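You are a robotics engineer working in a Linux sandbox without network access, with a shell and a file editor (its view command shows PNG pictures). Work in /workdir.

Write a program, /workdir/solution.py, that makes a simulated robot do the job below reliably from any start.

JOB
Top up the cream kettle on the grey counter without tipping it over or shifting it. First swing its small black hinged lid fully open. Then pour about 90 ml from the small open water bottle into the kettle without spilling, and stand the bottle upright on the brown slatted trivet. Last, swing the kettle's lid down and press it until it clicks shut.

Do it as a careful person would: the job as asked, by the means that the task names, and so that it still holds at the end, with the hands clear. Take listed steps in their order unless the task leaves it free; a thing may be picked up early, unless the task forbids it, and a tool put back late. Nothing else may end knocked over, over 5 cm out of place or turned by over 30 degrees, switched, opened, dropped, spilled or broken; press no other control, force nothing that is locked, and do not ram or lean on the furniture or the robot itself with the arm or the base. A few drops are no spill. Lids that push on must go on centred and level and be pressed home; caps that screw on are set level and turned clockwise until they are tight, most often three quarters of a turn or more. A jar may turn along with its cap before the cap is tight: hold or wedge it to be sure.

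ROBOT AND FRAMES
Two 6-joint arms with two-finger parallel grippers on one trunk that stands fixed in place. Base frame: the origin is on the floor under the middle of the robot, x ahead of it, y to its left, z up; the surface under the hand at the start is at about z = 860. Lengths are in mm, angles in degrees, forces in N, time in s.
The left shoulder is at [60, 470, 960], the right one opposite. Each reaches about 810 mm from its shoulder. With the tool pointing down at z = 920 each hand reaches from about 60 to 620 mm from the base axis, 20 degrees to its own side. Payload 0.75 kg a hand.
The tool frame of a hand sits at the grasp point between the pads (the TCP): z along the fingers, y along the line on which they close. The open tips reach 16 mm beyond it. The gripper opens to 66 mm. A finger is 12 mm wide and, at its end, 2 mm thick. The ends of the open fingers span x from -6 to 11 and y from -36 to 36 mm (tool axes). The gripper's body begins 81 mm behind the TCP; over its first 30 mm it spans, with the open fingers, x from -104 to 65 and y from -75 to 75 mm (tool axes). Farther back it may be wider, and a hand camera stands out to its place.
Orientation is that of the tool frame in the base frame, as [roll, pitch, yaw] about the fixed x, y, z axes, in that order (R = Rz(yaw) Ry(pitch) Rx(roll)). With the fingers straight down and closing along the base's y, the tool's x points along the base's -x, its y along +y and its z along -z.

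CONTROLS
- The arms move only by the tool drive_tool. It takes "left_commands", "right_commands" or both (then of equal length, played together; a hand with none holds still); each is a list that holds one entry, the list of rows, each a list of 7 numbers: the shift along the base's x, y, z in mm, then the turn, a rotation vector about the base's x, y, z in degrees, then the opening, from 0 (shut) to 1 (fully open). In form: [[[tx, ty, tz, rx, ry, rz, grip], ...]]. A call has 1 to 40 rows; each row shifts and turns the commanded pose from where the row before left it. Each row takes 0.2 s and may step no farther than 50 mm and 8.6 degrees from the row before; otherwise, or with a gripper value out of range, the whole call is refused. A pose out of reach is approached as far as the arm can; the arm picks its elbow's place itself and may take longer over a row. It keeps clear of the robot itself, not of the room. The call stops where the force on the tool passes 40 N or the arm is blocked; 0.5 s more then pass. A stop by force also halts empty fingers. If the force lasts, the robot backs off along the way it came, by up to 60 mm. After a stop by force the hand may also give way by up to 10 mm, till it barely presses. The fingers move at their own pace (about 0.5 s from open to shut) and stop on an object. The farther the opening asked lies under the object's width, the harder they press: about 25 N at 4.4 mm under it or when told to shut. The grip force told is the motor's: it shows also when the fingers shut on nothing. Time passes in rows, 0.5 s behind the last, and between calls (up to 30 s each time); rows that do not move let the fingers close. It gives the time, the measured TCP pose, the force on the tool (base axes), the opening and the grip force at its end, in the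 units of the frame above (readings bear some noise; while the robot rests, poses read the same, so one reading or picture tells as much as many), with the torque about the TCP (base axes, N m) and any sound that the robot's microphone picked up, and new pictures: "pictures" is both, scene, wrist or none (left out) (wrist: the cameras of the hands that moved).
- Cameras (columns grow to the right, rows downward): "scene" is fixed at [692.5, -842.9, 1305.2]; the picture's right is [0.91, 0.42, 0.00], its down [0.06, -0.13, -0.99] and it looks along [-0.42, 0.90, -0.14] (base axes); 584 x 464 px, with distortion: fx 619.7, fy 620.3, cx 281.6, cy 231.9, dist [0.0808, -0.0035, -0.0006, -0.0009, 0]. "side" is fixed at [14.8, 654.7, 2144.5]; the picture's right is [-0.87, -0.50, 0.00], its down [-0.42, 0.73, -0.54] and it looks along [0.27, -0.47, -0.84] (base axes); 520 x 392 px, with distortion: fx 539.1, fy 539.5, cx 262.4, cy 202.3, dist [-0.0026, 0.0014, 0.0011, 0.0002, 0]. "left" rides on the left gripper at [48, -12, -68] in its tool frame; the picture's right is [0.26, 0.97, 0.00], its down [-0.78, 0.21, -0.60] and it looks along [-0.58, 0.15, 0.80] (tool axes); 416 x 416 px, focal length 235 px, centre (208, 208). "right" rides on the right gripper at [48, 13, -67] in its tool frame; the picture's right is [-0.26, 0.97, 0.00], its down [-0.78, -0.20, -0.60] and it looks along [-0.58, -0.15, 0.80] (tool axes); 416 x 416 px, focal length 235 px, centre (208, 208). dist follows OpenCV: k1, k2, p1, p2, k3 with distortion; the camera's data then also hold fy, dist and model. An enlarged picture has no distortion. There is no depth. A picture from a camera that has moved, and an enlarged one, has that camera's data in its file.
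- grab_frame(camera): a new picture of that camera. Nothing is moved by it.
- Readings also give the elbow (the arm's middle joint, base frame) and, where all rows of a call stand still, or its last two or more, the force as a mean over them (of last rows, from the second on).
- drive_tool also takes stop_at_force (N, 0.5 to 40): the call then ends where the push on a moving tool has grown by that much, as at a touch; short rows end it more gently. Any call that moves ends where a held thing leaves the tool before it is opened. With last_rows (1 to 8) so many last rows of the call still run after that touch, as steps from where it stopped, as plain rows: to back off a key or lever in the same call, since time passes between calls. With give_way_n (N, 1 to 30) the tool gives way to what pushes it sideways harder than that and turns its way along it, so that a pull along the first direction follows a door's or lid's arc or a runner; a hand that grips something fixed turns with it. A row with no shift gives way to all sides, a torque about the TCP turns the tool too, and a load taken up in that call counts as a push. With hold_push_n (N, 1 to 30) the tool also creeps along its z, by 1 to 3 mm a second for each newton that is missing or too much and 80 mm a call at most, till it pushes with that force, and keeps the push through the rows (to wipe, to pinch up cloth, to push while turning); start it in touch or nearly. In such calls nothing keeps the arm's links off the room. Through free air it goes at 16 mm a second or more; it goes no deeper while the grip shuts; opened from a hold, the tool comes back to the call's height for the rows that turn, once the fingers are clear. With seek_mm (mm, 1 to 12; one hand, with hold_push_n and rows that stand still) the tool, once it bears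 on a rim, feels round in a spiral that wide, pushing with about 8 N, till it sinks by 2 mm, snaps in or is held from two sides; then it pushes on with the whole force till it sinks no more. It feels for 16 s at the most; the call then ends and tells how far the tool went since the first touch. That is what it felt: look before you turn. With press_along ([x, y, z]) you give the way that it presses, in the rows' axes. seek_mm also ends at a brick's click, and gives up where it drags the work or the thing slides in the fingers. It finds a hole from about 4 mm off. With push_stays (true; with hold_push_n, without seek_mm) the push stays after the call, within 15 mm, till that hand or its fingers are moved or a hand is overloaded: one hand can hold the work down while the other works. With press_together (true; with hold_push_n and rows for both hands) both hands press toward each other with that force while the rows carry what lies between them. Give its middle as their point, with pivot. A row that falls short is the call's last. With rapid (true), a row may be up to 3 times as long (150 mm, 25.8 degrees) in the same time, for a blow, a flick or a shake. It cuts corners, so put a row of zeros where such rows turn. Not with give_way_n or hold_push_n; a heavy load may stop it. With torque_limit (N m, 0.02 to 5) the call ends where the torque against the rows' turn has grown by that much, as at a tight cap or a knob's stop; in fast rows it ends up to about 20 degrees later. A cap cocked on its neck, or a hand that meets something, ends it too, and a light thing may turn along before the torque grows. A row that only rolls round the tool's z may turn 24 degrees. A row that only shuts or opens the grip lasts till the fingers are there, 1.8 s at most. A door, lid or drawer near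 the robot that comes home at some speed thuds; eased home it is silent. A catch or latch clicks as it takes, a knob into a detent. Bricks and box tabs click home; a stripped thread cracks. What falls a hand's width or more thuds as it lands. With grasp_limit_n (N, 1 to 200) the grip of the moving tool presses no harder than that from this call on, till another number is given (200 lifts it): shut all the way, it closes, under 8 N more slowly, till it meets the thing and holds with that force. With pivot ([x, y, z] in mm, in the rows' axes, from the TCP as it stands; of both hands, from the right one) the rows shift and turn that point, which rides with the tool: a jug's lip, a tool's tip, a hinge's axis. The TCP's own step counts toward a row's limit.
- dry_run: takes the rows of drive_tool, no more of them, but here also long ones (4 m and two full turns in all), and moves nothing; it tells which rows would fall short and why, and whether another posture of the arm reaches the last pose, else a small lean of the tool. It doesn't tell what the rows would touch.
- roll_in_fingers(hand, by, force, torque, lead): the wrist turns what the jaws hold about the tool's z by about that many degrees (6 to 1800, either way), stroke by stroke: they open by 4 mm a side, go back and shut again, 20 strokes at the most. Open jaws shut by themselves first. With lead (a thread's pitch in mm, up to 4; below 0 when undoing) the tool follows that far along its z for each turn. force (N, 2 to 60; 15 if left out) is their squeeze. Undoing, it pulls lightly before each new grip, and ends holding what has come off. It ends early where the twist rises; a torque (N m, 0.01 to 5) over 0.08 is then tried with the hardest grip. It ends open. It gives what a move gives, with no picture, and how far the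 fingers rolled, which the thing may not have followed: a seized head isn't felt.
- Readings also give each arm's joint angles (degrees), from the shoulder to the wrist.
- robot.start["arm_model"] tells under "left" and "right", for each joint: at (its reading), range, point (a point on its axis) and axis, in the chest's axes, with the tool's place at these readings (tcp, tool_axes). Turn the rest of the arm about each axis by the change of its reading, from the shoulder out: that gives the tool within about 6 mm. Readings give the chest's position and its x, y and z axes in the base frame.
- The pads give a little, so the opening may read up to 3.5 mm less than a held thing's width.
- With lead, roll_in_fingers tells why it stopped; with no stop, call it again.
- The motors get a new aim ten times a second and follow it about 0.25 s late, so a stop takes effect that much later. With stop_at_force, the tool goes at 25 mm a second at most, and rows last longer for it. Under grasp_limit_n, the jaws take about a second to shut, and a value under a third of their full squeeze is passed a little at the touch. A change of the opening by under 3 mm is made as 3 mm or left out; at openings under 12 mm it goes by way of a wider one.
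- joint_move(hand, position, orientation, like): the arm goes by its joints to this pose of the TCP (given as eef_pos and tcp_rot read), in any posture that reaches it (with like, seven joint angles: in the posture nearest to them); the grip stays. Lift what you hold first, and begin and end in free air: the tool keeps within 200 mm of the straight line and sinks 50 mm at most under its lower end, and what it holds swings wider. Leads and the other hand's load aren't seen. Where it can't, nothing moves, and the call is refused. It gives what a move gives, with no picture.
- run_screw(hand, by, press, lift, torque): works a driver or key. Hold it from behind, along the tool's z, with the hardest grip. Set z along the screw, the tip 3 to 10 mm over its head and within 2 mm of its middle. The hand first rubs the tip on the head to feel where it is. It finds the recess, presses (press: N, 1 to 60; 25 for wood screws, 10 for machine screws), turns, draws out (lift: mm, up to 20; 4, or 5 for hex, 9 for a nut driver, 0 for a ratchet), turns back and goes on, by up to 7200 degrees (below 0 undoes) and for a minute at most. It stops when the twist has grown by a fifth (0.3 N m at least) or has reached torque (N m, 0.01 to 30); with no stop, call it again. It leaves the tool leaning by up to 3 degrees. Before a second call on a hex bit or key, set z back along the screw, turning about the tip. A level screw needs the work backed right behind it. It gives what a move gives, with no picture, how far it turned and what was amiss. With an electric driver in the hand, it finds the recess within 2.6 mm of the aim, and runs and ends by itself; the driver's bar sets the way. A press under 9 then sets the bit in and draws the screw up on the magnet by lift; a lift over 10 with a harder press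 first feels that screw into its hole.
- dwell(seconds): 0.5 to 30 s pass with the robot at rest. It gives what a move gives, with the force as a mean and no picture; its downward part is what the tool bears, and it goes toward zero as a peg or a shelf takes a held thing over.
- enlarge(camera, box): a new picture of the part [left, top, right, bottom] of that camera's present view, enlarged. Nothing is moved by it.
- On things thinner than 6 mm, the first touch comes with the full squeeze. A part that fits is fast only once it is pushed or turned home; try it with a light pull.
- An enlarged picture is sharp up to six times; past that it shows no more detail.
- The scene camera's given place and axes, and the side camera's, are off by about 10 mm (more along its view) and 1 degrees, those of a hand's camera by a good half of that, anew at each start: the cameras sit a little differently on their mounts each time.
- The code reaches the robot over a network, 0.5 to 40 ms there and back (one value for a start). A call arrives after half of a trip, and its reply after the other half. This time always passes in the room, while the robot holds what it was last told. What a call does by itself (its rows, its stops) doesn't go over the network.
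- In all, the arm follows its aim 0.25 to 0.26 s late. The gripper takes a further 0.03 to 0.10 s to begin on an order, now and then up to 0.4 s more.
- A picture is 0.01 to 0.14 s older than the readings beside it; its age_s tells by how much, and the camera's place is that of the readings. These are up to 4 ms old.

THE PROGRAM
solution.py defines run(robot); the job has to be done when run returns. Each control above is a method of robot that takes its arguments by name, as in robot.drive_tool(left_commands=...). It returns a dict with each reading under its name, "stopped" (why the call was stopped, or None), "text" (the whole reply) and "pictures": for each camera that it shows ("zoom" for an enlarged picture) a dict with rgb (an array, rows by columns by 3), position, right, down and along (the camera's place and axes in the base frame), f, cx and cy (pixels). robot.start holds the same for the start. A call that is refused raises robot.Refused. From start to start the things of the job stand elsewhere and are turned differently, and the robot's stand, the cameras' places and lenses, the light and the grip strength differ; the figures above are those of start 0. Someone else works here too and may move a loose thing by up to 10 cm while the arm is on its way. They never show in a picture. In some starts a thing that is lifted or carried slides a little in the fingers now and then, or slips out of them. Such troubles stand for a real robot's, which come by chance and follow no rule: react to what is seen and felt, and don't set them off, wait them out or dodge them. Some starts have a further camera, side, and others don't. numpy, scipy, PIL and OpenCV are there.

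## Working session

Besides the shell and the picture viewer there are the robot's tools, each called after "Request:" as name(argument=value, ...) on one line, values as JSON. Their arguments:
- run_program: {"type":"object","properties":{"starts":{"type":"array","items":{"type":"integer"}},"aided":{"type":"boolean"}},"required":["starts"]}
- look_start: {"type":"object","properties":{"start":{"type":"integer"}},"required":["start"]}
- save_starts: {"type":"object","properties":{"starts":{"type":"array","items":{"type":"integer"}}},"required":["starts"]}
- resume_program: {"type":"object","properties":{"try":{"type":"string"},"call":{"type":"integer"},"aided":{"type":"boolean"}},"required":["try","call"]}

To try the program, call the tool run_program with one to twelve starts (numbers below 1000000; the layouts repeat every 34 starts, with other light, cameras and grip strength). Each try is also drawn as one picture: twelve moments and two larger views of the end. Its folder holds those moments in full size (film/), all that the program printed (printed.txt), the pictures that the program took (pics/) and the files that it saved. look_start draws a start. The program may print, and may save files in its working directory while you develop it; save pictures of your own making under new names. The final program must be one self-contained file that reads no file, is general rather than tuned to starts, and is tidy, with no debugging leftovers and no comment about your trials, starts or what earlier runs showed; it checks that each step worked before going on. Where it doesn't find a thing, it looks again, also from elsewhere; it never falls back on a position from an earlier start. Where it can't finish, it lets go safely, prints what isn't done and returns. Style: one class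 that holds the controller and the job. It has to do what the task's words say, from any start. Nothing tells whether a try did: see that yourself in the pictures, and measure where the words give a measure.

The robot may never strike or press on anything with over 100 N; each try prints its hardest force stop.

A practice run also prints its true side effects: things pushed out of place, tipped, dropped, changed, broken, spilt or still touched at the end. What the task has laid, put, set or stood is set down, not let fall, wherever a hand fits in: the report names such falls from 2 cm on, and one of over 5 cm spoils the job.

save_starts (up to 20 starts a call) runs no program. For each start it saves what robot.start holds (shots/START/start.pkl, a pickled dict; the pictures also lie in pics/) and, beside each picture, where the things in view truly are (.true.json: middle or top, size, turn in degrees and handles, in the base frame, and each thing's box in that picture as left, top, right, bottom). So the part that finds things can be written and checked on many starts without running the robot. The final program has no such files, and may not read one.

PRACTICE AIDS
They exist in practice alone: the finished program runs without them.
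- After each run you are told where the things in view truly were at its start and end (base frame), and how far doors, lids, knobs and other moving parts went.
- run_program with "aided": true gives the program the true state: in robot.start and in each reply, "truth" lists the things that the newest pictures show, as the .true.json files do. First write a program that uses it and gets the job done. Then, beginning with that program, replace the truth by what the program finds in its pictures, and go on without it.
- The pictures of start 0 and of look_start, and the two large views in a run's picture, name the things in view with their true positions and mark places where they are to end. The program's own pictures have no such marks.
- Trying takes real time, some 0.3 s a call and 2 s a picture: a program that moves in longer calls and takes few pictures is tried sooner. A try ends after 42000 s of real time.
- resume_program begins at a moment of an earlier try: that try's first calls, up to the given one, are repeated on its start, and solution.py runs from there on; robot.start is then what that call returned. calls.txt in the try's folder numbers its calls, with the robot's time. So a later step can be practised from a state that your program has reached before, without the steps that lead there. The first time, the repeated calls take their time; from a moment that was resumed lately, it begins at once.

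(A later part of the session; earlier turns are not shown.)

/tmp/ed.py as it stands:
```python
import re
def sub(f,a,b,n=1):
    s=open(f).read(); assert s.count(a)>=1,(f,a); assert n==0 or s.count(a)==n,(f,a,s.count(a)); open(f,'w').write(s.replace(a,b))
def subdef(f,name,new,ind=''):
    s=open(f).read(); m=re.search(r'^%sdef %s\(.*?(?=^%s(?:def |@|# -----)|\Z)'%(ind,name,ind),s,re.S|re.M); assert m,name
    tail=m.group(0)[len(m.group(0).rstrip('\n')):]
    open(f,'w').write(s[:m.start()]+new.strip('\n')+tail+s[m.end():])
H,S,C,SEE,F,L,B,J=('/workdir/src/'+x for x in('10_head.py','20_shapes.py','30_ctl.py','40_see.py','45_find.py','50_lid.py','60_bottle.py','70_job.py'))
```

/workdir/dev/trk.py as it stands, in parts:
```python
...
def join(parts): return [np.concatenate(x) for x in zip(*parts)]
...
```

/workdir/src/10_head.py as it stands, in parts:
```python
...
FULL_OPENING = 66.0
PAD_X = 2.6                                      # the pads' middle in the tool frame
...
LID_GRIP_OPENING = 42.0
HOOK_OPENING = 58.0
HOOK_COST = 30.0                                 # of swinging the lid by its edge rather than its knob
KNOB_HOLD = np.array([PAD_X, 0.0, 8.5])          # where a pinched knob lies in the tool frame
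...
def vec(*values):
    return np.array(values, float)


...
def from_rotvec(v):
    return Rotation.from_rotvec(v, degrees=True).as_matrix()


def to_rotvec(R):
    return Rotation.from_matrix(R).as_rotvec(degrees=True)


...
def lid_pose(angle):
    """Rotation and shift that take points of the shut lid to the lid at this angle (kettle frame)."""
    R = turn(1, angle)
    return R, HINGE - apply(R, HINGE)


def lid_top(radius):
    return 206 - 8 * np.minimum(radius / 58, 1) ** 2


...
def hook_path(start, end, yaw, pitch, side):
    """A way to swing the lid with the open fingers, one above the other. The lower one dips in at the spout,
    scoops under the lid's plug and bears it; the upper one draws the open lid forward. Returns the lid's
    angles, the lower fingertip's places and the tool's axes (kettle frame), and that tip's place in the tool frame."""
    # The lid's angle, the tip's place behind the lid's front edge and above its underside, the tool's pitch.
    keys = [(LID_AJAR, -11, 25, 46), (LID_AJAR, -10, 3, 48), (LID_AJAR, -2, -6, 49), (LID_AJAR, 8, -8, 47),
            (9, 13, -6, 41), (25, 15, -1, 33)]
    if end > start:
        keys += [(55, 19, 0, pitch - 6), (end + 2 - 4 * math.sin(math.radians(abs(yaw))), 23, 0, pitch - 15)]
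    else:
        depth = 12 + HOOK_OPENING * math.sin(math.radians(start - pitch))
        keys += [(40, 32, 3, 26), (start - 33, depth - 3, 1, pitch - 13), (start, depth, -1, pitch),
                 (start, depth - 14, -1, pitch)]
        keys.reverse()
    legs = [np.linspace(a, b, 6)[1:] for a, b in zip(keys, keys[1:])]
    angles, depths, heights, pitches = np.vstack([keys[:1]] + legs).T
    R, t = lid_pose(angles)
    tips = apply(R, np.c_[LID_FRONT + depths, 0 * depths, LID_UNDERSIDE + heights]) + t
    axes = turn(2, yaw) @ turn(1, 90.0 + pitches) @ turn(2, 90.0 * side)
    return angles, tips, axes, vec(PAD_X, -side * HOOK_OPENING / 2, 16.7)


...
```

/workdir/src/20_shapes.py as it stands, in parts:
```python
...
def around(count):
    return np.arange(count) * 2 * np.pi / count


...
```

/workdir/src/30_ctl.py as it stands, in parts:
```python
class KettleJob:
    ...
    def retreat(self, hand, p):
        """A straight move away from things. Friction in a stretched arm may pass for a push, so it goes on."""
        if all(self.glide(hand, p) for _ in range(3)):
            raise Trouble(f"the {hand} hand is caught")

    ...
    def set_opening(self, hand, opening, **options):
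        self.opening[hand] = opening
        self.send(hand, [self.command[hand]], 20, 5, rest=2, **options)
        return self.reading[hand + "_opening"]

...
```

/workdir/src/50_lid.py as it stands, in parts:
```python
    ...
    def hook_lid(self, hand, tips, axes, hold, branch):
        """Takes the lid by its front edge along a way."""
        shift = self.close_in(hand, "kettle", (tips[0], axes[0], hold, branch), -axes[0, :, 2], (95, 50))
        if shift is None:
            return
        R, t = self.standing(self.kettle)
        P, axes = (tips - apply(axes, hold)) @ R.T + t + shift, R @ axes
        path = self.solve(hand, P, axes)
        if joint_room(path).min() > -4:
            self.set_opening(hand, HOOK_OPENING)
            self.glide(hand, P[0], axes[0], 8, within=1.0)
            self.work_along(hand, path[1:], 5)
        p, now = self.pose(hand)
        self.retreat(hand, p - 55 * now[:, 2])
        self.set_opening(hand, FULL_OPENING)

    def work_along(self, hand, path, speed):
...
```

```bash
cd /workdir; for s in 277 283 54; do echo "== $s"; grep -h "WORKED\|AFTER\|STOP\|WITHDRAW\|close_in NONE\|MOVED\|FAILED" runs/036_start$s/dev.txt | sed 's/WORKED //; s/TRUE //' | cut -c1-130; done; tail -32 runs/036_start283/dev.txt | cut -c1-200
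```

```text
== 277
[42 66 3m]  rec l b q0.88/123 mis 0 pre  ('err', array([5. , 4.8, 0. ])) MOVED
[105 147 6m] open 35 off [0. 0. 0.] err [-0.4  1.8  0.4] lid 82.0 kshift [1. 1. 0.] tilt 1
[132 191 7m] shut 45 off [ 3. -3.  2.] err [-0.1 -0.5 -0.5] lid 2.9 kshift [-1.  0.  0.] tilt 0
[135 194 7m] AFTER lid 2.9 kshift [-1.  0.  0.] tilt 0
[148 217 8m] open 35 off [ 3. -3.  2.] err [-1.4  2.8  0.4] lid 82.0 kshift [2. 1. 0.] tilt 2
[151 220 8m] AFTER lid 81.7 kshift [-1.  0.  0.] tilt 0
[167 237 9m] shut 5 off [ 0.  0. -3.] err [ 0.8 -0.3  0.8] lid 81.7 kshift [-1.  0.  0.] tilt 0
[169 240 9m] shut 10 off [ 0.  0. -3.] err [ 1.6 -0.1 -0.8] lid 48.0 kshift [-1.  0.  0.] tilt 0
[172 251 10m] shut 45 off [ 0.  0. -3.] err [ 0.7  0.8 -0.3] lid 2.9 kshift [-1.  0.  0.] tilt 0
[175 254 10m] AFTER lid 2.9 kshift [-1.  0.  0.] tilt 0
[190 273 11m] open 15 off [ 0.  0. -3.] err [-0.8  0.4  3.3] lid 2.9 kshift [-1.  0.  0.] tilt 0
[192 275 11m] open 20 off [ 0.  0. -3.] err [-0.4  1.   0.1] lid 6.9 kshift [-1.  0.  0.] tilt 0
[194 282 11m] open 35 off [ 0.  0. -3.] err [-1.4  1.5 -0.6] lid 82.0 kshift [1. 0. 0.] tilt 1
[197 285 11m] AFTER lid 81.7 kshift [-1.  0.  0.] tilt 0
[215 313 13m] shut 45 off [-3.  3. -2.] err [-1.  -0.3  0.3] lid 2.9 kshift [-1.  0.  0.] tilt 0
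[218 317 13m] AFTER lid 2.9 kshift [-1.  0.  0.] tilt 0
[232 340 14m] open 35 off [-3.  3. -2.] err [ 0.1  1.4 -1.1] lid 82.0 kshift [0. 0. 0.] tilt 0
[235 343 14m] AFTER lid 81.8 kshift [-1.  0.  0.] tilt 0
[252 372 16m] shut 45 off [3. 3. 3.] err [-0.1  0.9  0.6] lid 2.9 kshift [-1.  0.  0.] tilt 0
[255 375 16m] AFTER lid 2.9 kshift [-1.  0.  0.] tilt 0
[268 397 17m] open 35 off [3. 3. 3.] err [-3.   2.2 -0.7] lid 82.0 kshift [1. 0. 0.] tilt 1
[271 401 17m] AFTER lid 81.7 kshift [-1.  0.  0.] tilt 0
[283 425 19m] shut 45 off [ 3. -3. -2.] err [-1.  -0.3 -1.4] lid 12.4 kshift [-11.   -4.5  -1. ] tilt 0
[286 428 19m] AFTER lid 2.9 kshift [-11.   -4.5  -1. ] tilt 0
[302 453 21m] open 35 off [ 3. -3. -2.] err [-0.6  0.5 -1.7] lid 82.0 kshift [-9.  -4.5 -1. ] tilt 2
[305 457 21m] AFTER lid 81.7 kshift [-11.   -4.5  -1. ] tilt 0
[316 479 22m] shut 45 off [0. 0. 4.] err [-1.8  0.8  1.4] lid 2.9 kshift [-11.   -4.5  -1. ] tilt 0
[319 483 22m] AFTER lid 2.9 kshift [-11.   -4.5  -1. ] tilt 0
[334 506 24m] open 35 off [0. 0. 4.] err [-1.2  0.8  2.6] lid 82.0 kshift [-9.  -3.5 -1. ] tilt 1
[337 510 24m] AFTER lid 81.7 kshift [-11.   -4.5  -1. ] tilt 0
== 283
[40 64 3m]  rec l b q0.86/122 mis 0 pre  ('err', array([0.3, 4.4, 0. ])) MOVED
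[105 146 6m] open 35 off [0. 0. 0.] err [-0.   1.  -0.5] lid 82.0 kshift [-0.1  0.5 -1. ] tilt 1
[124 182 7m] shut 45 off [ 3. -3.  2.] err [ 0.2 -0.4  1.3] lid 2.9 kshift [-1.1 -0.5 -1. ] tilt 0
[127 186 7m] AFTER lid 2.9 kshift [-1.1 -0.5 -1. ] tilt 0
[142 212 8m] open 35 off [ 3. -3.  2.] err [ 0.1 -0.1  3.1] lid 82.0 kshift [ 1.9  1.5 -1. ] tilt 2
[145 216 9m] AFTER lid 81.7 kshift [-1.1 -0.5 -1. ] tilt 0
[157 230 9m] shut 5 off [ 0.  0. -3.] err [ 0.3 -1.1 -0.4] lid 82.0 kshift [-1.1 -0.5 -1. ] tilt 0
[159 234 9m] shut 10 off [ 0.  0. -3.] err [-0.8  0.7  1.4] lid 66.0 kshift [-1.1 -0.5 -1. ] tilt 0
[162 245 10m] shut 45 off [ 0.  0. -3.] err [0.  0.5 2.4] lid 2.9 kshift [-2.1 -0.5 -1. ] tilt 0
[165 248 10m] AFTER lid 2.9 kshift [-2.1 -0.5 -1. ] tilt 0
[179 266 11m] open 15 off [ 0.  0. -3.] err [0.5 0.  3.2] lid 2.9 kshift [-2.1 -0.5 -1. ] tilt 0
[181 269 11m] open 20 off [ 0.  0. -3.] err [ 0.2  0.9 -1. ] lid 5.7 kshift [-2.1 -0.5 -1. ] tilt 0
[183 275 11m] open 35 off [ 0.  0. -3.] err [0.1 0.1 1.6] lid 82.0 kshift [-1.1 -0.5 -1. ] tilt 1
[186 279 11m] AFTER lid 81.7 kshift [-2.1 -0.5 -1. ] tilt 0
[204 311 13m] shut 45 off [-3.  3. -2.] err [0.5 1.5 3. ] lid 2.9 kshift [-2.1 -0.5 -1. ] tilt 0
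[207 314 13m] AFTER lid 2.9 kshift [-2.1 -0.5 -1. ] tilt 0
[226 344 15m] open 35 off [-3.  3. -2.] err [ 0.1 -0.1  0. ] lid 82.0 kshift [-2.1 -0.5 -1. ] tilt 0
[229 348 15m] AFTER lid 81.9 kshift [-2.1 -0.5 -1. ] tilt 0
[241 375 16m] shut 45 off [3. 3. 3.] err [1.8 0.  4. ] lid 74.4 kshift [-2.1 -0.5 -1. ] tilt 0
[244 378 16m] AFTER lid 74.4 kshift [-2.1 -0.5 -1. ] tilt 0
[244 378 16m] WITHDRAW Traceback (most recent call last):
    hand = self.swing_lid(end, []); self.call('grab_frame', camera=hand); self.say('AFTER', self.truth())
== 54
[44 70 3m]  rec l b q0.88/127 mis 1 pre  ('err', array([0.2, 7.6, 0. ])) MOVED
[102 148 6m] open 35 off [0. 0. 0.] err [-0.5 -0.4  1.2] lid 82.0 kshift [0. 0. 0.] tilt 1
[127 187 7m] shut 45 off [ 3. -3.  2.] err [-0.8  1.1  1.7] lid 2.9 kshift [-1.  0.  0.] tilt 0
[130 190 7m] AFTER lid 2.9 kshift [-1.  0.  0.] tilt 0
[148 216 8m] open 35 off [ 3. -3.  2.] err [-0.3  1.2  2.1] lid 82.0 kshift [1. 1. 0.] tilt 2
[151 220 9m] AFTER lid 81.7 kshift [-1.  0.  0.] tilt 0
[166 234 9m] shut 5 off [ 0.  0. -3.] err [0.  0.2 4.6] lid 82.0 kshift [-1.  0.  0.] tilt 0
[168 237 9m] shut 10 off [ 0.  0. -3.] err [-0.1  0.7 -0.1] lid 47.4 kshift [-1.  0.  0.] tilt 0
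[171 249 10m] shut 45 off [ 0.  0. -3.] err [-0.4  0.6  3.4] lid 2.9 kshift [-1.  0.  0.] tilt 0
[174 252 10m] AFTER lid 2.9 kshift [-1.  0.  0.] tilt 0
[191 271 11m] open 15 off [ 0.  0. -3.] err [-0.2  0.8  5.9] lid 2.9 kshift [-1.  0.  0.] tilt 0
[193 274 11m] open 20 off [ 0.  0. -3.] err [ 1.1  0.2 -0.5] lid 5.2 kshift [-1.  0.  0.] tilt 0
[195 280 11m] open 35 off [ 0.  0. -3.] err [-0.7  1.2  1.1] lid 82.0 kshift [0. 0. 0.] tilt 0
[198 284 11m] AFTER lid 81.8 kshift [-1.  0.  0.] tilt 0
[212 311 13m] shut 45 off [-3.  3. -2.] err [ 0.4 -1.   5.6] lid 2.9 kshift [-1.  0.  0.] tilt 0
[215 314 13m] AFTER lid 2.9 kshift [-1.  0.  0.] tilt 0
[232 340 14m] open 35 off [-3.  3. -2.] err [-0.1  0.2  1.4] lid 82.0 kshift [-1.  0.  0.] tilt 0
[235 344 14m] AFTER lid 81.9 kshift [-1.  0.  0.] tilt 0
[251 372 16m] shut 45 off [3. 3. 3.] err [-1.1  0.7  0.7] lid 2.9 kshift [-1.  0.  0.] tilt 0
[254 375 16m] AFTER lid 2.9 kshift [-1.  0.  0.] tilt 0
[270 401 17m] open 35 off [3. 3. 3.] err [-0.3 -0.3 -0.8] lid 82.0 kshift [1. 1. 0.] tilt 1
[273 404 18m] AFTER lid 81.7 kshift [-1.  0.  0.] tilt 0
[287 430 19m] shut 45 off [ 3. -3. -2.] err [ 0.1  0.4 -2.3] lid 2.9 kshift [-1. -1.  0.] tilt 0
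[290 433 19m] AFTER lid 2.9 kshift [-1. -1.  0.] tilt 0
[304 457 21m] open 35 off [ 3. -3. -2.] err [-1.   1.2 -0.2] lid 82.0 kshift [0. 0. 0.] tilt 1
[307 460 21m] AFTER lid 81.7 kshift [-1. -1.  0.] tilt 0
[317 483 22m] shut 45 off [0. 0. 4.] err [-0.5  2.4  0. ] lid 2.9 kshift [-1. -1.  0.] tilt 0
[320 486 22m] AFTER lid 2.9 kshift [-1. -1.  0.] tilt 0
[337 513 24m] open 35 off [0. 0. 4.] err [-0.9  1.1  0.9] lid 82.0 kshift [0. 0. 0.] tilt 1
[340 516 24m] AFTER lid 81.7 kshift [-1. -1.  0.] tilt 0
[193 288 12m] close_in [-0.8  0.4 -0.1]
[204 311 13m] WORKED shut 45 off [-3.  3. -2.] err [0.5 1.5 3. ] TRUE lid 2.9 kshift [-2.1 -0.5 -1. ] tilt 0
[206 314 13m] hook_lid right [ 0.8  0.  -0.6] 29.00 1 F [4.6, 3.1, -1.0] T [-0.13, 0.31, -0.1] op 65.6 gf 0.1
[207 314 13m] AFTER TRUE lid 2.9 kshift [-2.1 -0.5 -1. ] tilt 0
[212 320 14m]  rec r k q0.79/117 mis 5 pre [-1. -1.  0.] ('err', array([3.7, 1.1, 0.4])) 
[216 324 14m]  rec r k q0.79/117 mis 3 pre [-1. -1.  0.] ('err', array([3.7, 1.1, 0.5])) 
[216 324 14m] close_in [-0.9 -1.6  0.3]
[226 344 15m] WORKED open 35 off [-3.  3. -2.] err [ 0.1 -0.1  0. ] TRUE lid 82.0 kshift [-2.1 -0.5 -1. ] tilt 0
[228 348 15m] hook_lid right [ 0.7  0.  -0.7] -29.00 1 F [-0.6, -2.0, -2.3] T [0.13, -0.28, 0.22] op 65.6 gf 0.0
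[229 348 15m] AFTER TRUE lid 81.9 kshift [-2.1 -0.5 -1. ] tilt 0
[234 354 15m]  rec r k q0.82/49 mis 2 pre [-1. -0. -0.] ('err', array([3.7, 1.1, 0.5])) 
[236 356 15m]  rec r k q0.71/50 mis 12 pre [-2. -1.  1.] ('err', array([3.8, 1.1, 0.5])) 
[236 356 15m] close_in [-0.5  0.9  0.4]
[241 375 16m] WORKED shut 45 off [3. 3. 3.] err [1.8 0.  4. ] TRUE lid 74.4 kshift [-2.1 -0.5 -1. ] tilt 0
[243 378 16m] hook_lid right [ 0.8  0.  -0.6] 29.00 1 F [0.7, -0.9, -0.2] T [0.09, -0.02, 0.06] op 65.6 gf 0.0
[244 378 16m] AFTER TRUE lid 74.4 kshift [-2.1 -0.5 -1. ] tilt 0
[244 378 16m] WITHDRAW Traceback (most recent call last):
  File "solution.py", line 1990, in run
    step()
    ~~~~^^
  File "solution.py", line 2139, in top_up
    self.cycle(LID_OPEN + 1)
    ~~~~~~~~~~^^^^^^^^^^^^^^
  File "solution.py", line 2132, in cycle
    hand = self.swing_lid(end, []); self.call('grab_frame', camera=hand); self.say('AFTER', self.truth())
  File "solution.py", line 2060, in f
    try: r = getattr(KettleJob, name)(self, *a, **k)
             ~~~~~~~~~~~~~~~~~~~~~~~~^^^^^^^^^^^^^^^
  File "solution.py", line 1540, in swing_lid
    raise Trouble("no hand can swing the lid")
<run_path>.Trouble: no hand can swing the lid
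```

```bash
cd /workdir; for s in 276 52 237; do echo "== $s"; grep -h "WORKED\|STOP\|WITHDRAW\|close_in NONE\|MOVED\|FAILED\|search_trivet\|POURED\| put \|measure_lid" runs/036_start$s/dev.txt | sed 's/WORKED //; s/TRUE //' | cut -c1-150; done
```

```text
== 276
[45 76 3m]  rec l b q0.86/123 mis 0 pre  ('err', array([0.7, 4.9, 0. ])) MOVED
[47 78 3m] search_trivet 0.76 [-8. 16. -1.]
[79 115 5m] before leaving lid 4.9 kshift [0.2 0.4 1. ] tilt 0
[88 128 5m] measure_lid 3.00 lid 2.9 kshift [0.2 0.4 1. ] tilt 0
[101 146 6m] mid lid 47.9 kshift [ 0. -1.  0.] tilt 0
[103 150 6m] end lid 82.0 kshift [-1. -1.  0.] tilt 1
[104 150 6m] before leaving lid 82.0 kshift [-1. -1.  0.] tilt 1
[113 162 6m] measure_lid 82.00 lid 82.0 kshift [ 0. -1.  0.] tilt 0
[196 283 27m] look_at FAILED
[224 327 39m] look_at FAILED
[242 354 41m] search_trivet 0.62 [ 1.  4. -1.]
[260 378 43m] put [438.8  31.4   0. ]
[263 381 43m] sight FAILED
[268 386 43m] search_trivet 0.68 [ 4. -2. -1.]
[272 393 44m] top_up POURED 89.55 [432.0, 28.0, 972.0] [444.0, 15.0, 864.0]
[294 417 45m] mid lid 40.6 kshift [ 0. -1.  0.] tilt 0
[296 421 45m] end lid 2.5 kshift [ 2.2 -2.6  1. ] tilt 0
[299 422 45m] before leaving lid -0.0 kshift [ 1.2 -2.6  1. ] tilt 0
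[307 433 45m] measure_lid -0.75 lid -0.0 kshift [ 1.2 -2.6  1. ] tilt 0
== 52
[43 68 3m]  rec l b q0.88/124 mis 0 pre  ('err', array([1.2, 3.2, 0. ])) MOVED
[45 70 3m] search_trivet 0.78 [ -5.  -3. 181.]
[77 105 4m] before leaving lid 5.2 kshift [-1. -1. -2.] tilt 0
[95 126 5m] measure_lid 2.23 lid 2.9 kshift [-1.5 -2.  -3. ] tilt 0
[107 141 5m] sight FAILED
[108 142 5m] close_in NONE
[114 148 6m] measure_lid 2.70 lid 2.9 kshift [-1.5 -2.  -3. ] tilt 0
[120 155 6m] sight FAILED
[121 157 6m] close_in NONE
[126 162 6m] measure_lid 2.80 lid 2.9 kshift [-1.5 -2.  -3. ] tilt 0
[132 171 6m] sight FAILED
[133 172 7m] close_in NONE
[137 175 7m] measure_lid 2.35 lid 2.9 kshift [-1.5 -2.  -3. ] tilt 0
[152 196 7m] mid lid 2.9 kshift [-1.5 -2.  -3. ] tilt 0
[154 204 8m] end lid 82.0 kshift [-1.5  0.  -3. ] tilt 1
[159 211 8m] measure_lid 83.00 lid 81.9 kshift [-1.5 -2.  -3. ] tilt 0
[262 349 38m] search_trivet 0.75 [ -5.  -3. 181.]
[282 375 39m] put [403.4 260.9   0. ]
[288 382 40m] search_trivet 0.70 [ -5.   6. 181.]
[292 389 40m] top_up POURED 90.46 [398.0, 263.0, 972.0] [405.0, 265.0, 864.0]
[311 412 41m] mid lid 38.2 kshift [-1.5 -1.  -3. ] tilt 0
[313 416 41m] end lid 2.6 kshift [-1.5 -4.  -1. ] tilt 1
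[319 419 42m] before leaving lid -0.0 kshift [-4. -3. -2.] tilt 1
[327 430 42m] measure_lid 0.25 lid -0.0 kshift [-3. -4. -2.] tilt 0
== 237
[49 81 3m]  rec l b q0.85/119 mis 2 pre  ('err', array([-4. ,  1.4,  0. ])) MOVED
[54 87 3m] search_trivet 0.75 [ -8.  -3. 180.]
[85 119 5m] before leaving lid 5.8 kshift [-0.5 -1.8 -1. ] tilt 0
[92 129 5m] measure_lid 2.50 lid 2.8 kshift [-0.5 -1.8 -1. ] tilt 0
[107 150 6m] mid lid 44.7 kshift [ 0. -3.  0.] tilt 0
[109 154 6m] end lid 82.0 kshift [ 0. -2.  0.] tilt 0
[110 154 6m] before leaving lid 82.0 kshift [ 0. -2.  0.] tilt 0
[118 163 6m] measure_lid 82.00 lid 81.9 kshift [ 0. -2.  0.] tilt 0
[233 324 50m] search_trivet 0.70 [ -2.  -6. 180.]
[250 344 51m] put [346.7 348.4   0. ]
[263 356 51m] search_trivet 0.53 [ -5.   6. 180.]
[266 360 51m] top_up POURED 91.46 [344.0, 348.0, 972.0] [354.0, 349.0, 864.0]
[283 380 52m] mid lid 40.0 kshift [ 0. -2.  0.] tilt 0
[285 384 52m] end lid 2.3 kshift [ 0. -3.  0.] tilt 0
[287 384 52m] before leaving lid -0.0 kshift [-0.5 -2.8 -1. ] tilt 0
[294 392 53m] measure_lid -0.50 lid -0.0 kshift [-0.5 -2.8 -1. ] tilt 0
```

```bash
cd /workdir; cat > dev/hook2d.py <<'E'
"""planar quasi-static check of the hook's paths"""
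exec(open('/workdir/dev/off.py').read())
xs = np.linspace(-42.3, 58, 22)
dome = [(x, lid_top(abs(x))) for x in xs]
knob = [(-17.7, 205.3), (-17.7, 214), (-23, 216), (-24.3, 219), (-23, 222), (-19, 223), (-6, 223), (-2.4, 222), (-1.1, 219), (-2.4, 216), (-7.7, 214), (-7.7, 205.8)]
LID = np.array([(-42.3, 194)] + [p for p in dome if p[0] < -18] + knob + [p for p in dome if p[0] > -7] + [(58, 194), (52.7, 194), (52.7, 187.8), (-38.3, 187.8), (-38.3, 194)], np.float32)
RES = 0.25; G0 = vec(-120, 100)
img = np.zeros((1000, 1000), np.uint8); cv2.fillPoly(img, [np.round((LID - G0) / RES).astype(np.int32)], 1)
SD = (cv2.distanceTransform(1 - img, cv2.DIST_L2, 5) - cv2.distanceTransform(img, cv2.DIST_L2, 5)) * RES
def sd(P):
    ij = np.round((P - G0) / RES).astype(int); ok = (ij >= 0).all(-1) & (ij < 1000).all(-1); ij = np.clip(ij, 0, 999)
    return np.where(ok, SD[ij[..., 1], ij[..., 0]], 99)
TH = np.arange(2.8, 82.01, 0.2); RL, TL = lid_pose(TH)
def fingers(tip, axes, hold):
    w = abs(hold[1]); m = np.arange(0, 70, 0.7); out = []
    for s in (np.sign(hold[1]), -np.sign(hold[1])):
        P = np.vstack([np.c_[PAD_X + 0 * m, s * (w + 0 * m), 16.7 - m], np.c_[PAD_X + 0 * m, s * (w + 2.1 + 0.407 * m), 16.7 - m]])
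        out.append((P - hold) @ axes.T + tip)
    return out
def gaps(F): return sd(np.einsum('tji,tnj->tni', RL, F[None] - TL[:, None])[..., ::2]).min(1)
def simulate(path, start, off, stick):
    _, tips, axes, hold = path; k = np.abs(TH - start).argmin(); jam = 0; fall = 0; spout = 99; upper = 99; rec = []
    for i in range(len(tips) - 1):
        for s in np.arange(0, 1, 0.2) + 0.2:
            A = from_rotvec(s * to_rotvec(axes[i + 1] @ axes[i].T)) @ axes[i]
            lo, up = fingers(tips[i] + s * (tips[i + 1] - tips[i]) + off, A, hold)
            gl, gu = gaps(lo), gaps(up); g = np.minimum(gl, gu)
            if g[k] < 0:
                near = np.arange(max(k - 12, 0), min(k + 13, len(TH))); free = near[g[near] >= 0]
                k = free[np.abs(free - k).argmin()] if len(free) else near[g[near].argmax()]
                if TH[k] < 81.5 or start > 40: jam = max(jam, -g[k])
            k0 = k
            while TH[k] < stick and k > 0 and g[k - 1] >= 0: k -= 1
            fall = max(fall, TH[k0] - TH[k])
            if TH[k] < 20: upper = min(upper, gu[k])
            z = lo[(lo[:, 0] < -62) & (lo[:, 0] > -80), 2]; spout = min(spout, z.min(initial=999) - 193)
            rec.append((lo, up, TH[k]))
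    return dict(end=TH[k], jam=jam, fall=fall, spout=spout, upper=upper, rec=rec)
def plot(r, name, every=25):
    ims = []
    for lo, up, th in r['rec'][::every] + r['rec'][-1:]:
        im = np.full((400, 400, 3), 255, np.uint8); px = lambda P: np.round((P - (-110, 350)) * (2, -2)).astype(np.int32)
        R, t = lid_pose(th); cv2.polylines(im, [px((np.c_[LID[:, 0], 0 * LID[:, 0], LID[:, 1]] @ R.T + t)[:, ::2])], True, (0, 0, 0))
        for F in (lo, up): cv2.polylines(im, [px(np.vstack([F[:100][::-1], F[100:]])[:, ::2])], False, (0, 0, 255))
        cv2.polylines(im, [px(np.array([(-62, 160), (-76, 191), (-50, 195), (60, 195), (63, 160)]))], False, (200, 100, 0)); ims.append(im)
    while len(ims) % 5: ims.append(ims[0] * 0)
    cv2.imwrite(name, np.vstack([np.hstack(ims[i:i + 5]) for i in range(0, len(ims), 5)]))
if __name__ == '__main__':
    offs = [(0, 0)] + [(5 * math.cos(a), 5 * math.sin(a)) for a in around(8)]
    for start, end in ((2.8, 83), (82, 1.8)):
        for pitch in (30, 36, 42)[:: 1 if start > 40 else 2]:
            for stick in (50, 78)[start < 40:]:
                rs = [simulate(hook_path(start, end, 0, pitch, 1), start, vec(x, 0, z), stick) for x, z in offs]
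                print(start, 'pitch', pitch, 'stick', stick, *[(k + ' ' + ' '.join('%.0f' % r[k] for r in rs) + ' |') for k in ('end', 'jam', 'fall', 'spout', 'upper')], flush=True)
    plot(simulate(hook_path(82, 1.8, 0, 42, 1), 82, vec(0, 0, 0), 50), '/tmp/m.png')
E
python3 dev/hook2d.py
```

```text
2.8 pitch 30 stick 78 end 82 80 80 82 82 82 82 82 82 | jam 0 9 8 0 0 2 4 3 0 | fall 0 0 0 0 0 0 0 0 0 | spout 1 3 6 6 2 -2 -5 -4 -1 | upper -0 4 5 5 2 -2 -4 -3 0 |
2.8 pitch 42 stick 78 end 82 80 80 82 82 82 82 82 82 | jam 0 9 8 0 0 2 4 3 0 | fall 0 0 0 0 0 0 0 0 0 | spout 1 3 6 6 2 -2 -5 -4 -1 | upper -0 4 5 5 2 -2 -4 -3 0 |
82 pitch 30 stick 50 end 3 3 3 3 3 3 3 3 3 | jam 0 5 3 0 0 2 4 3 2 | fall 25 8 25 25 25 25 25 25 25 | spout 1 3 6 6 2 -2 -5 -4 -1 | upper -0 -5 5 5 2 -2 -4 -3 0 |
82 pitch 30 stick 78 end 3 3 3 3 3 3 3 3 3 | jam 0 4 3 0 0 2 4 3 2 | fall 7 4 8 11 12 9 6 3 2 | spout 1 3 6 6 2 -2 -5 -4 -1 | upper -0 4 5 5 2 -2 -4 -3 0 |
82 pitch 36 stick 50 end 3 3 3 70 68 3 3 3 3 | jam 0 5 3 0 0 2 4 3 2 | fall 25 8 25 0 0 25 25 25 25 | spout 1 3 6 6 2 -2 -5 -4 -1 | upper -0 -5 5 99 99 -2 -4 -3 0 |
82 pitch 36 stick 78 end 3 3 3 3 3 3 3 3 3 | jam 0 4 3 0 0 2 4 3 2 | fall 12 10 13 15 15 14 12 10 9 | spout 1 3 6 6 2 -2 -5 -4 -1 | upper -0 4 5 5 2 -2 -4 -3 0 |
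82 pitch 42 stick 50 end 3 3 3 70 68 3 3 3 3 | jam 0 5 3 0 0 2 4 3 2 | fall 25 8 25 0 0 25 25 25 25 | spout 1 3 6 6 2 -2 -5 -4 -1 | upper -0 -5 5 99 99 -2 -4 -3 0 |
82 pitch 42 stick 78 end 3 3 3 3 3 3 3 3 3 | jam 0 4 3 0 0 2 4 3 2 | fall 17 15 16 18 19 18 17 15 14 | spout 1 3 6 6 2 -2 -5 -4 -1 | upper -0 4 5 5 2 -2 -4 -3 0 |
```

```bash
cd /workdir; python3 - <<'E'
exec(open('/tmp/ed.py').read())
sub(H,"HOOK_OPENING = 58.0\n","")
sub(H,"""        depth = 12 + HOOK_OPENING * math.sin(math.radians(start - pitch))
        keys += [(40, 32, 3, 26), (start - 33, depth - 3, 1, pitch - 13), (start, depth, -1, pitch),
                 (start, depth - 14, -1, pitch)]
""","""        depth = 14 + FULL_OPENING * math.sin(math.radians(start - pitch))
        keys[-1:] = [(24, 38, 0, 28), (50, 60, 0, 26), (start, depth, -1, pitch), (start, depth - 16, -1, pitch)]
""")
sub(H,"-side * HOOK_OPENING / 2","-side * FULL_OPENING / 2")
sub(L,"            self.set_opening(hand, HOOK_OPENING)\n","")
sub(L,"""        self.retreat(hand, p - 55 * now[:, 2])
        self.set_opening(hand, FULL_OPENING)
""","""        self.retreat(hand, p - 55 * now[:, 2])
""")
sub('/workdir/dev/hook2d.py',"if TH[k] < 81.5 or start > 40","if TH[k] < 75 or start > 40")
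E
python3 dev/hook2d.py
```

```text
2.8 pitch 30 stick 78 end 82 80 80 82 82 82 82 82 82 | jam 0 0 0 0 0 0 0 0 0 | fall 0 0 0 0 0 0 0 0 0 | spout 1 3 6 6 2 -2 -5 -4 -1 | upper 8 12 13 12 9 5 3 5 8 |
2.8 pitch 42 stick 78 end 82 80 80 82 82 82 82 82 82 | jam 0 0 0 0 0 0 0 0 0 | fall 0 0 0 0 0 0 0 0 0 | spout 1 3 6 6 2 -2 -5 -4 -1 | upper 8 12 13 12 9 5 3 5 8 |
82 pitch 30 stick 50 end 3 3 3 3 3 3 3 3 3 | jam 0 4 5 5 5 5 0 0 2 | fall 23 23 13 26 23 21 23 23 23 | spout 1 3 6 6 2 -2 -5 -4 -1 | upper 8 12 -3 31 26 -5 3 5 8 |
82 pitch 30 stick 78 end 3 3 3 3 3 3 3 3 3 | jam 0 4 3 0 0 0 0 0 2 | fall 15 11 16 18 19 16 13 9 10 | spout 1 3 6 6 2 -2 -5 -4 -1 | upper 8 12 13 12 9 5 3 5 8 |
82 pitch 36 stick 50 end 3 3 3 3 3 3 3 3 3 | jam 0 4 5 5 5 5 0 0 2 | fall 23 23 13 26 23 21 23 23 23 | spout 1 3 6 6 2 -2 -5 -4 -1 | upper 8 12 -3 31 26 -5 3 5 8 |
82 pitch 36 stick 78 end 3 3 3 3 3 3 3 3 3 | jam 0 4 3 0 0 0 0 0 2 | fall 17 14 16 19 20 19 17 15 13 | spout 1 3 6 6 2 -2 -5 -4 -1 | upper 8 12 13 12 9 5 3 5 8 |
82 pitch 42 stick 50 end 3 3 3 3 3 3 3 3 3 | jam 0 4 5 5 5 5 0 0 2 | fall 23 23 13 26 23 21 23 23 23 | spout 1 3 6 6 2 -2 -5 -4 -1 | upper 8 12 -3 31 26 -5 3 5 8 |
82 pitch 42 stick 78 end 3 3 3 3 3 3 3 3 3 | jam 0 4 3 0 0 0 0 0 2 | fall 19 15 17 19 21 21 20 17 16 | spout 1 3 6 6 2 -2 -5 -4 -1 | upper 8 12 13 12 9 5 3 5 8 |
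```

View /tmp/m.png

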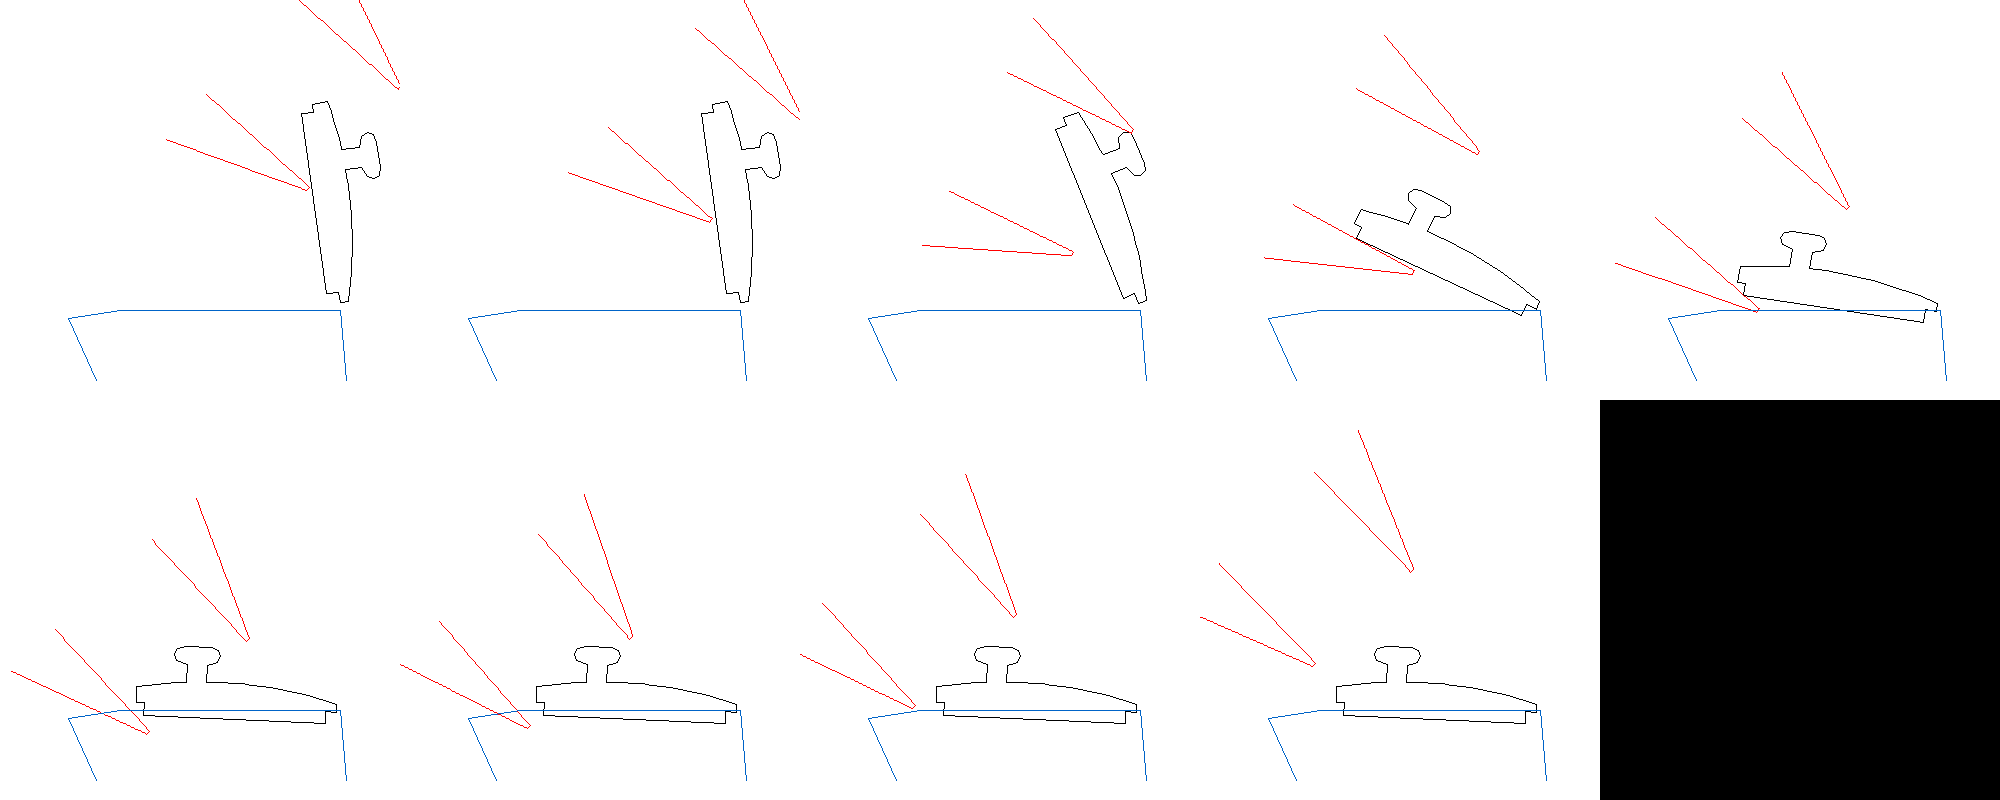

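```bash
cd /workdir; ls; ls dev src runs 2>/dev/null | head -150; ls /tmp/*.py; cat dev/build.sh
```

```text
dev
pics
runs
shots
solution.py
src
start0
dev:
build.sh
dbg.py
e1.py
e2.py
e3.py
e4.py
f1.py
f2.py
f3.py
f4.py
f5.py
f6.py
hook2d.py
kin.py
ksim.py
mont.py
off.py
peek.py
rect.py
solution_031.py
src_031
trk.py
x1.py
x10.py
x11.py
x12.py
x13.py
x14.py
x2.py
x3.py
x4.py
x5.py
x6.py
x7.py
x8.py
x9.py

runs:
003_start5
004_start5
005_start0
005_start13
006_start1
007_start1
008_start13
009_start13
010_start13
011_start0
011_start13
011_start3
012_start8
013_start0
013_start13
013_start3
014_start0
014_start3
015_start22
015_start56
015_start90
016_start0
016_start90
017_start0
017_start90
018_start90
019_start90
020_start90
021_start90
022_start34
022_start36
023_start36
023_start42
023_start47
024_start37
024_start39
024_start45
024_start52
024_start54
024_start57
024_start64
024_start81
025_start36
025_start37
025_start39
025_start42
025_start45
025_start47
025_start52
025_start54
025_start57
025_start64
026_start103
026_start105
026_start106
026_start108
026_start109
026_start111
026_start112
026_start114
026_start116
026_start117
026_start118
026_start119
027_start106
027_start109
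027_start121
027_start123
027_start137
027_start145
027_start148
027_start153
028_start216
028_start225
028_start226
028_start228
028_start229
028_start230
028_start231
028_start232
028_start233
028_start235
029_start207
029_start210
029_start212
029_start217
029_start236
029_start237
030_start217
030_start218
030_start225
030_start236
031_start274
031_start275
031_start276
031_start277
031_start280
031_start283
031_start292
031_start302
031_start304
031_start305
032_start277
032_start283
033_start283
034_start277
034_start283
034_start54
034_start64
035_start277
036_start237
/tmp/a.py
/tmp/before_wrap.py
/tmp/c1.py
/tmp/c2.py
/tmp/c3.py
/tmp/d1.py
/tmp/d2.py
/tmp/e1.py
/tmp/e2.py
/tmp/e3.py
/tmp/e4.py
/tmp/e5.py
/tmp/e6.py
/tmp/ed.py
/tmp/h1.py
/tmp/h2.py
/tmp/h3.py
/tmp/hk.py
/tmp/l1.py
/tmp/l2.py
/tmp/mont.py
/tmp/mv.py
/tmp/o1.py
/tmp/o2.py
/tmp/p1.py
/tmp/p2.py
/tmp/p3.py
/tmp/p4.py
/tmp/p5.py
/tmp/p6.py
/tmp/p7.py
/tmp/pa.py
/tmp/q1.py
/tmp/q2.py
/tmp/q3.py
/tmp/q4.py
/tmp/q5.py
/tmp/q6.py
/tmp/s1.py
/tmp/s2.py
/tmp/s3.py
/tmp/s4.py
/tmp/s5.py
/tmp/s6.py
/tmp/s7.py
/tmp/t.py
/tmp/t1.py
/tmp/tab.py
/tmp/tr.py
/tmp/v.py
/tmp/wrap.py
/tmp/wv.py
#!/bin/bash
# usage: build.sh [extra dev files...]  (class parts, then run(), then dev overrides)
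cd /workdir; cat src/[0-9]*.py "$@" > solution.py; python3 -m py_compile solution.py && rm -rf __pycache__ && wc -l solution.py
```

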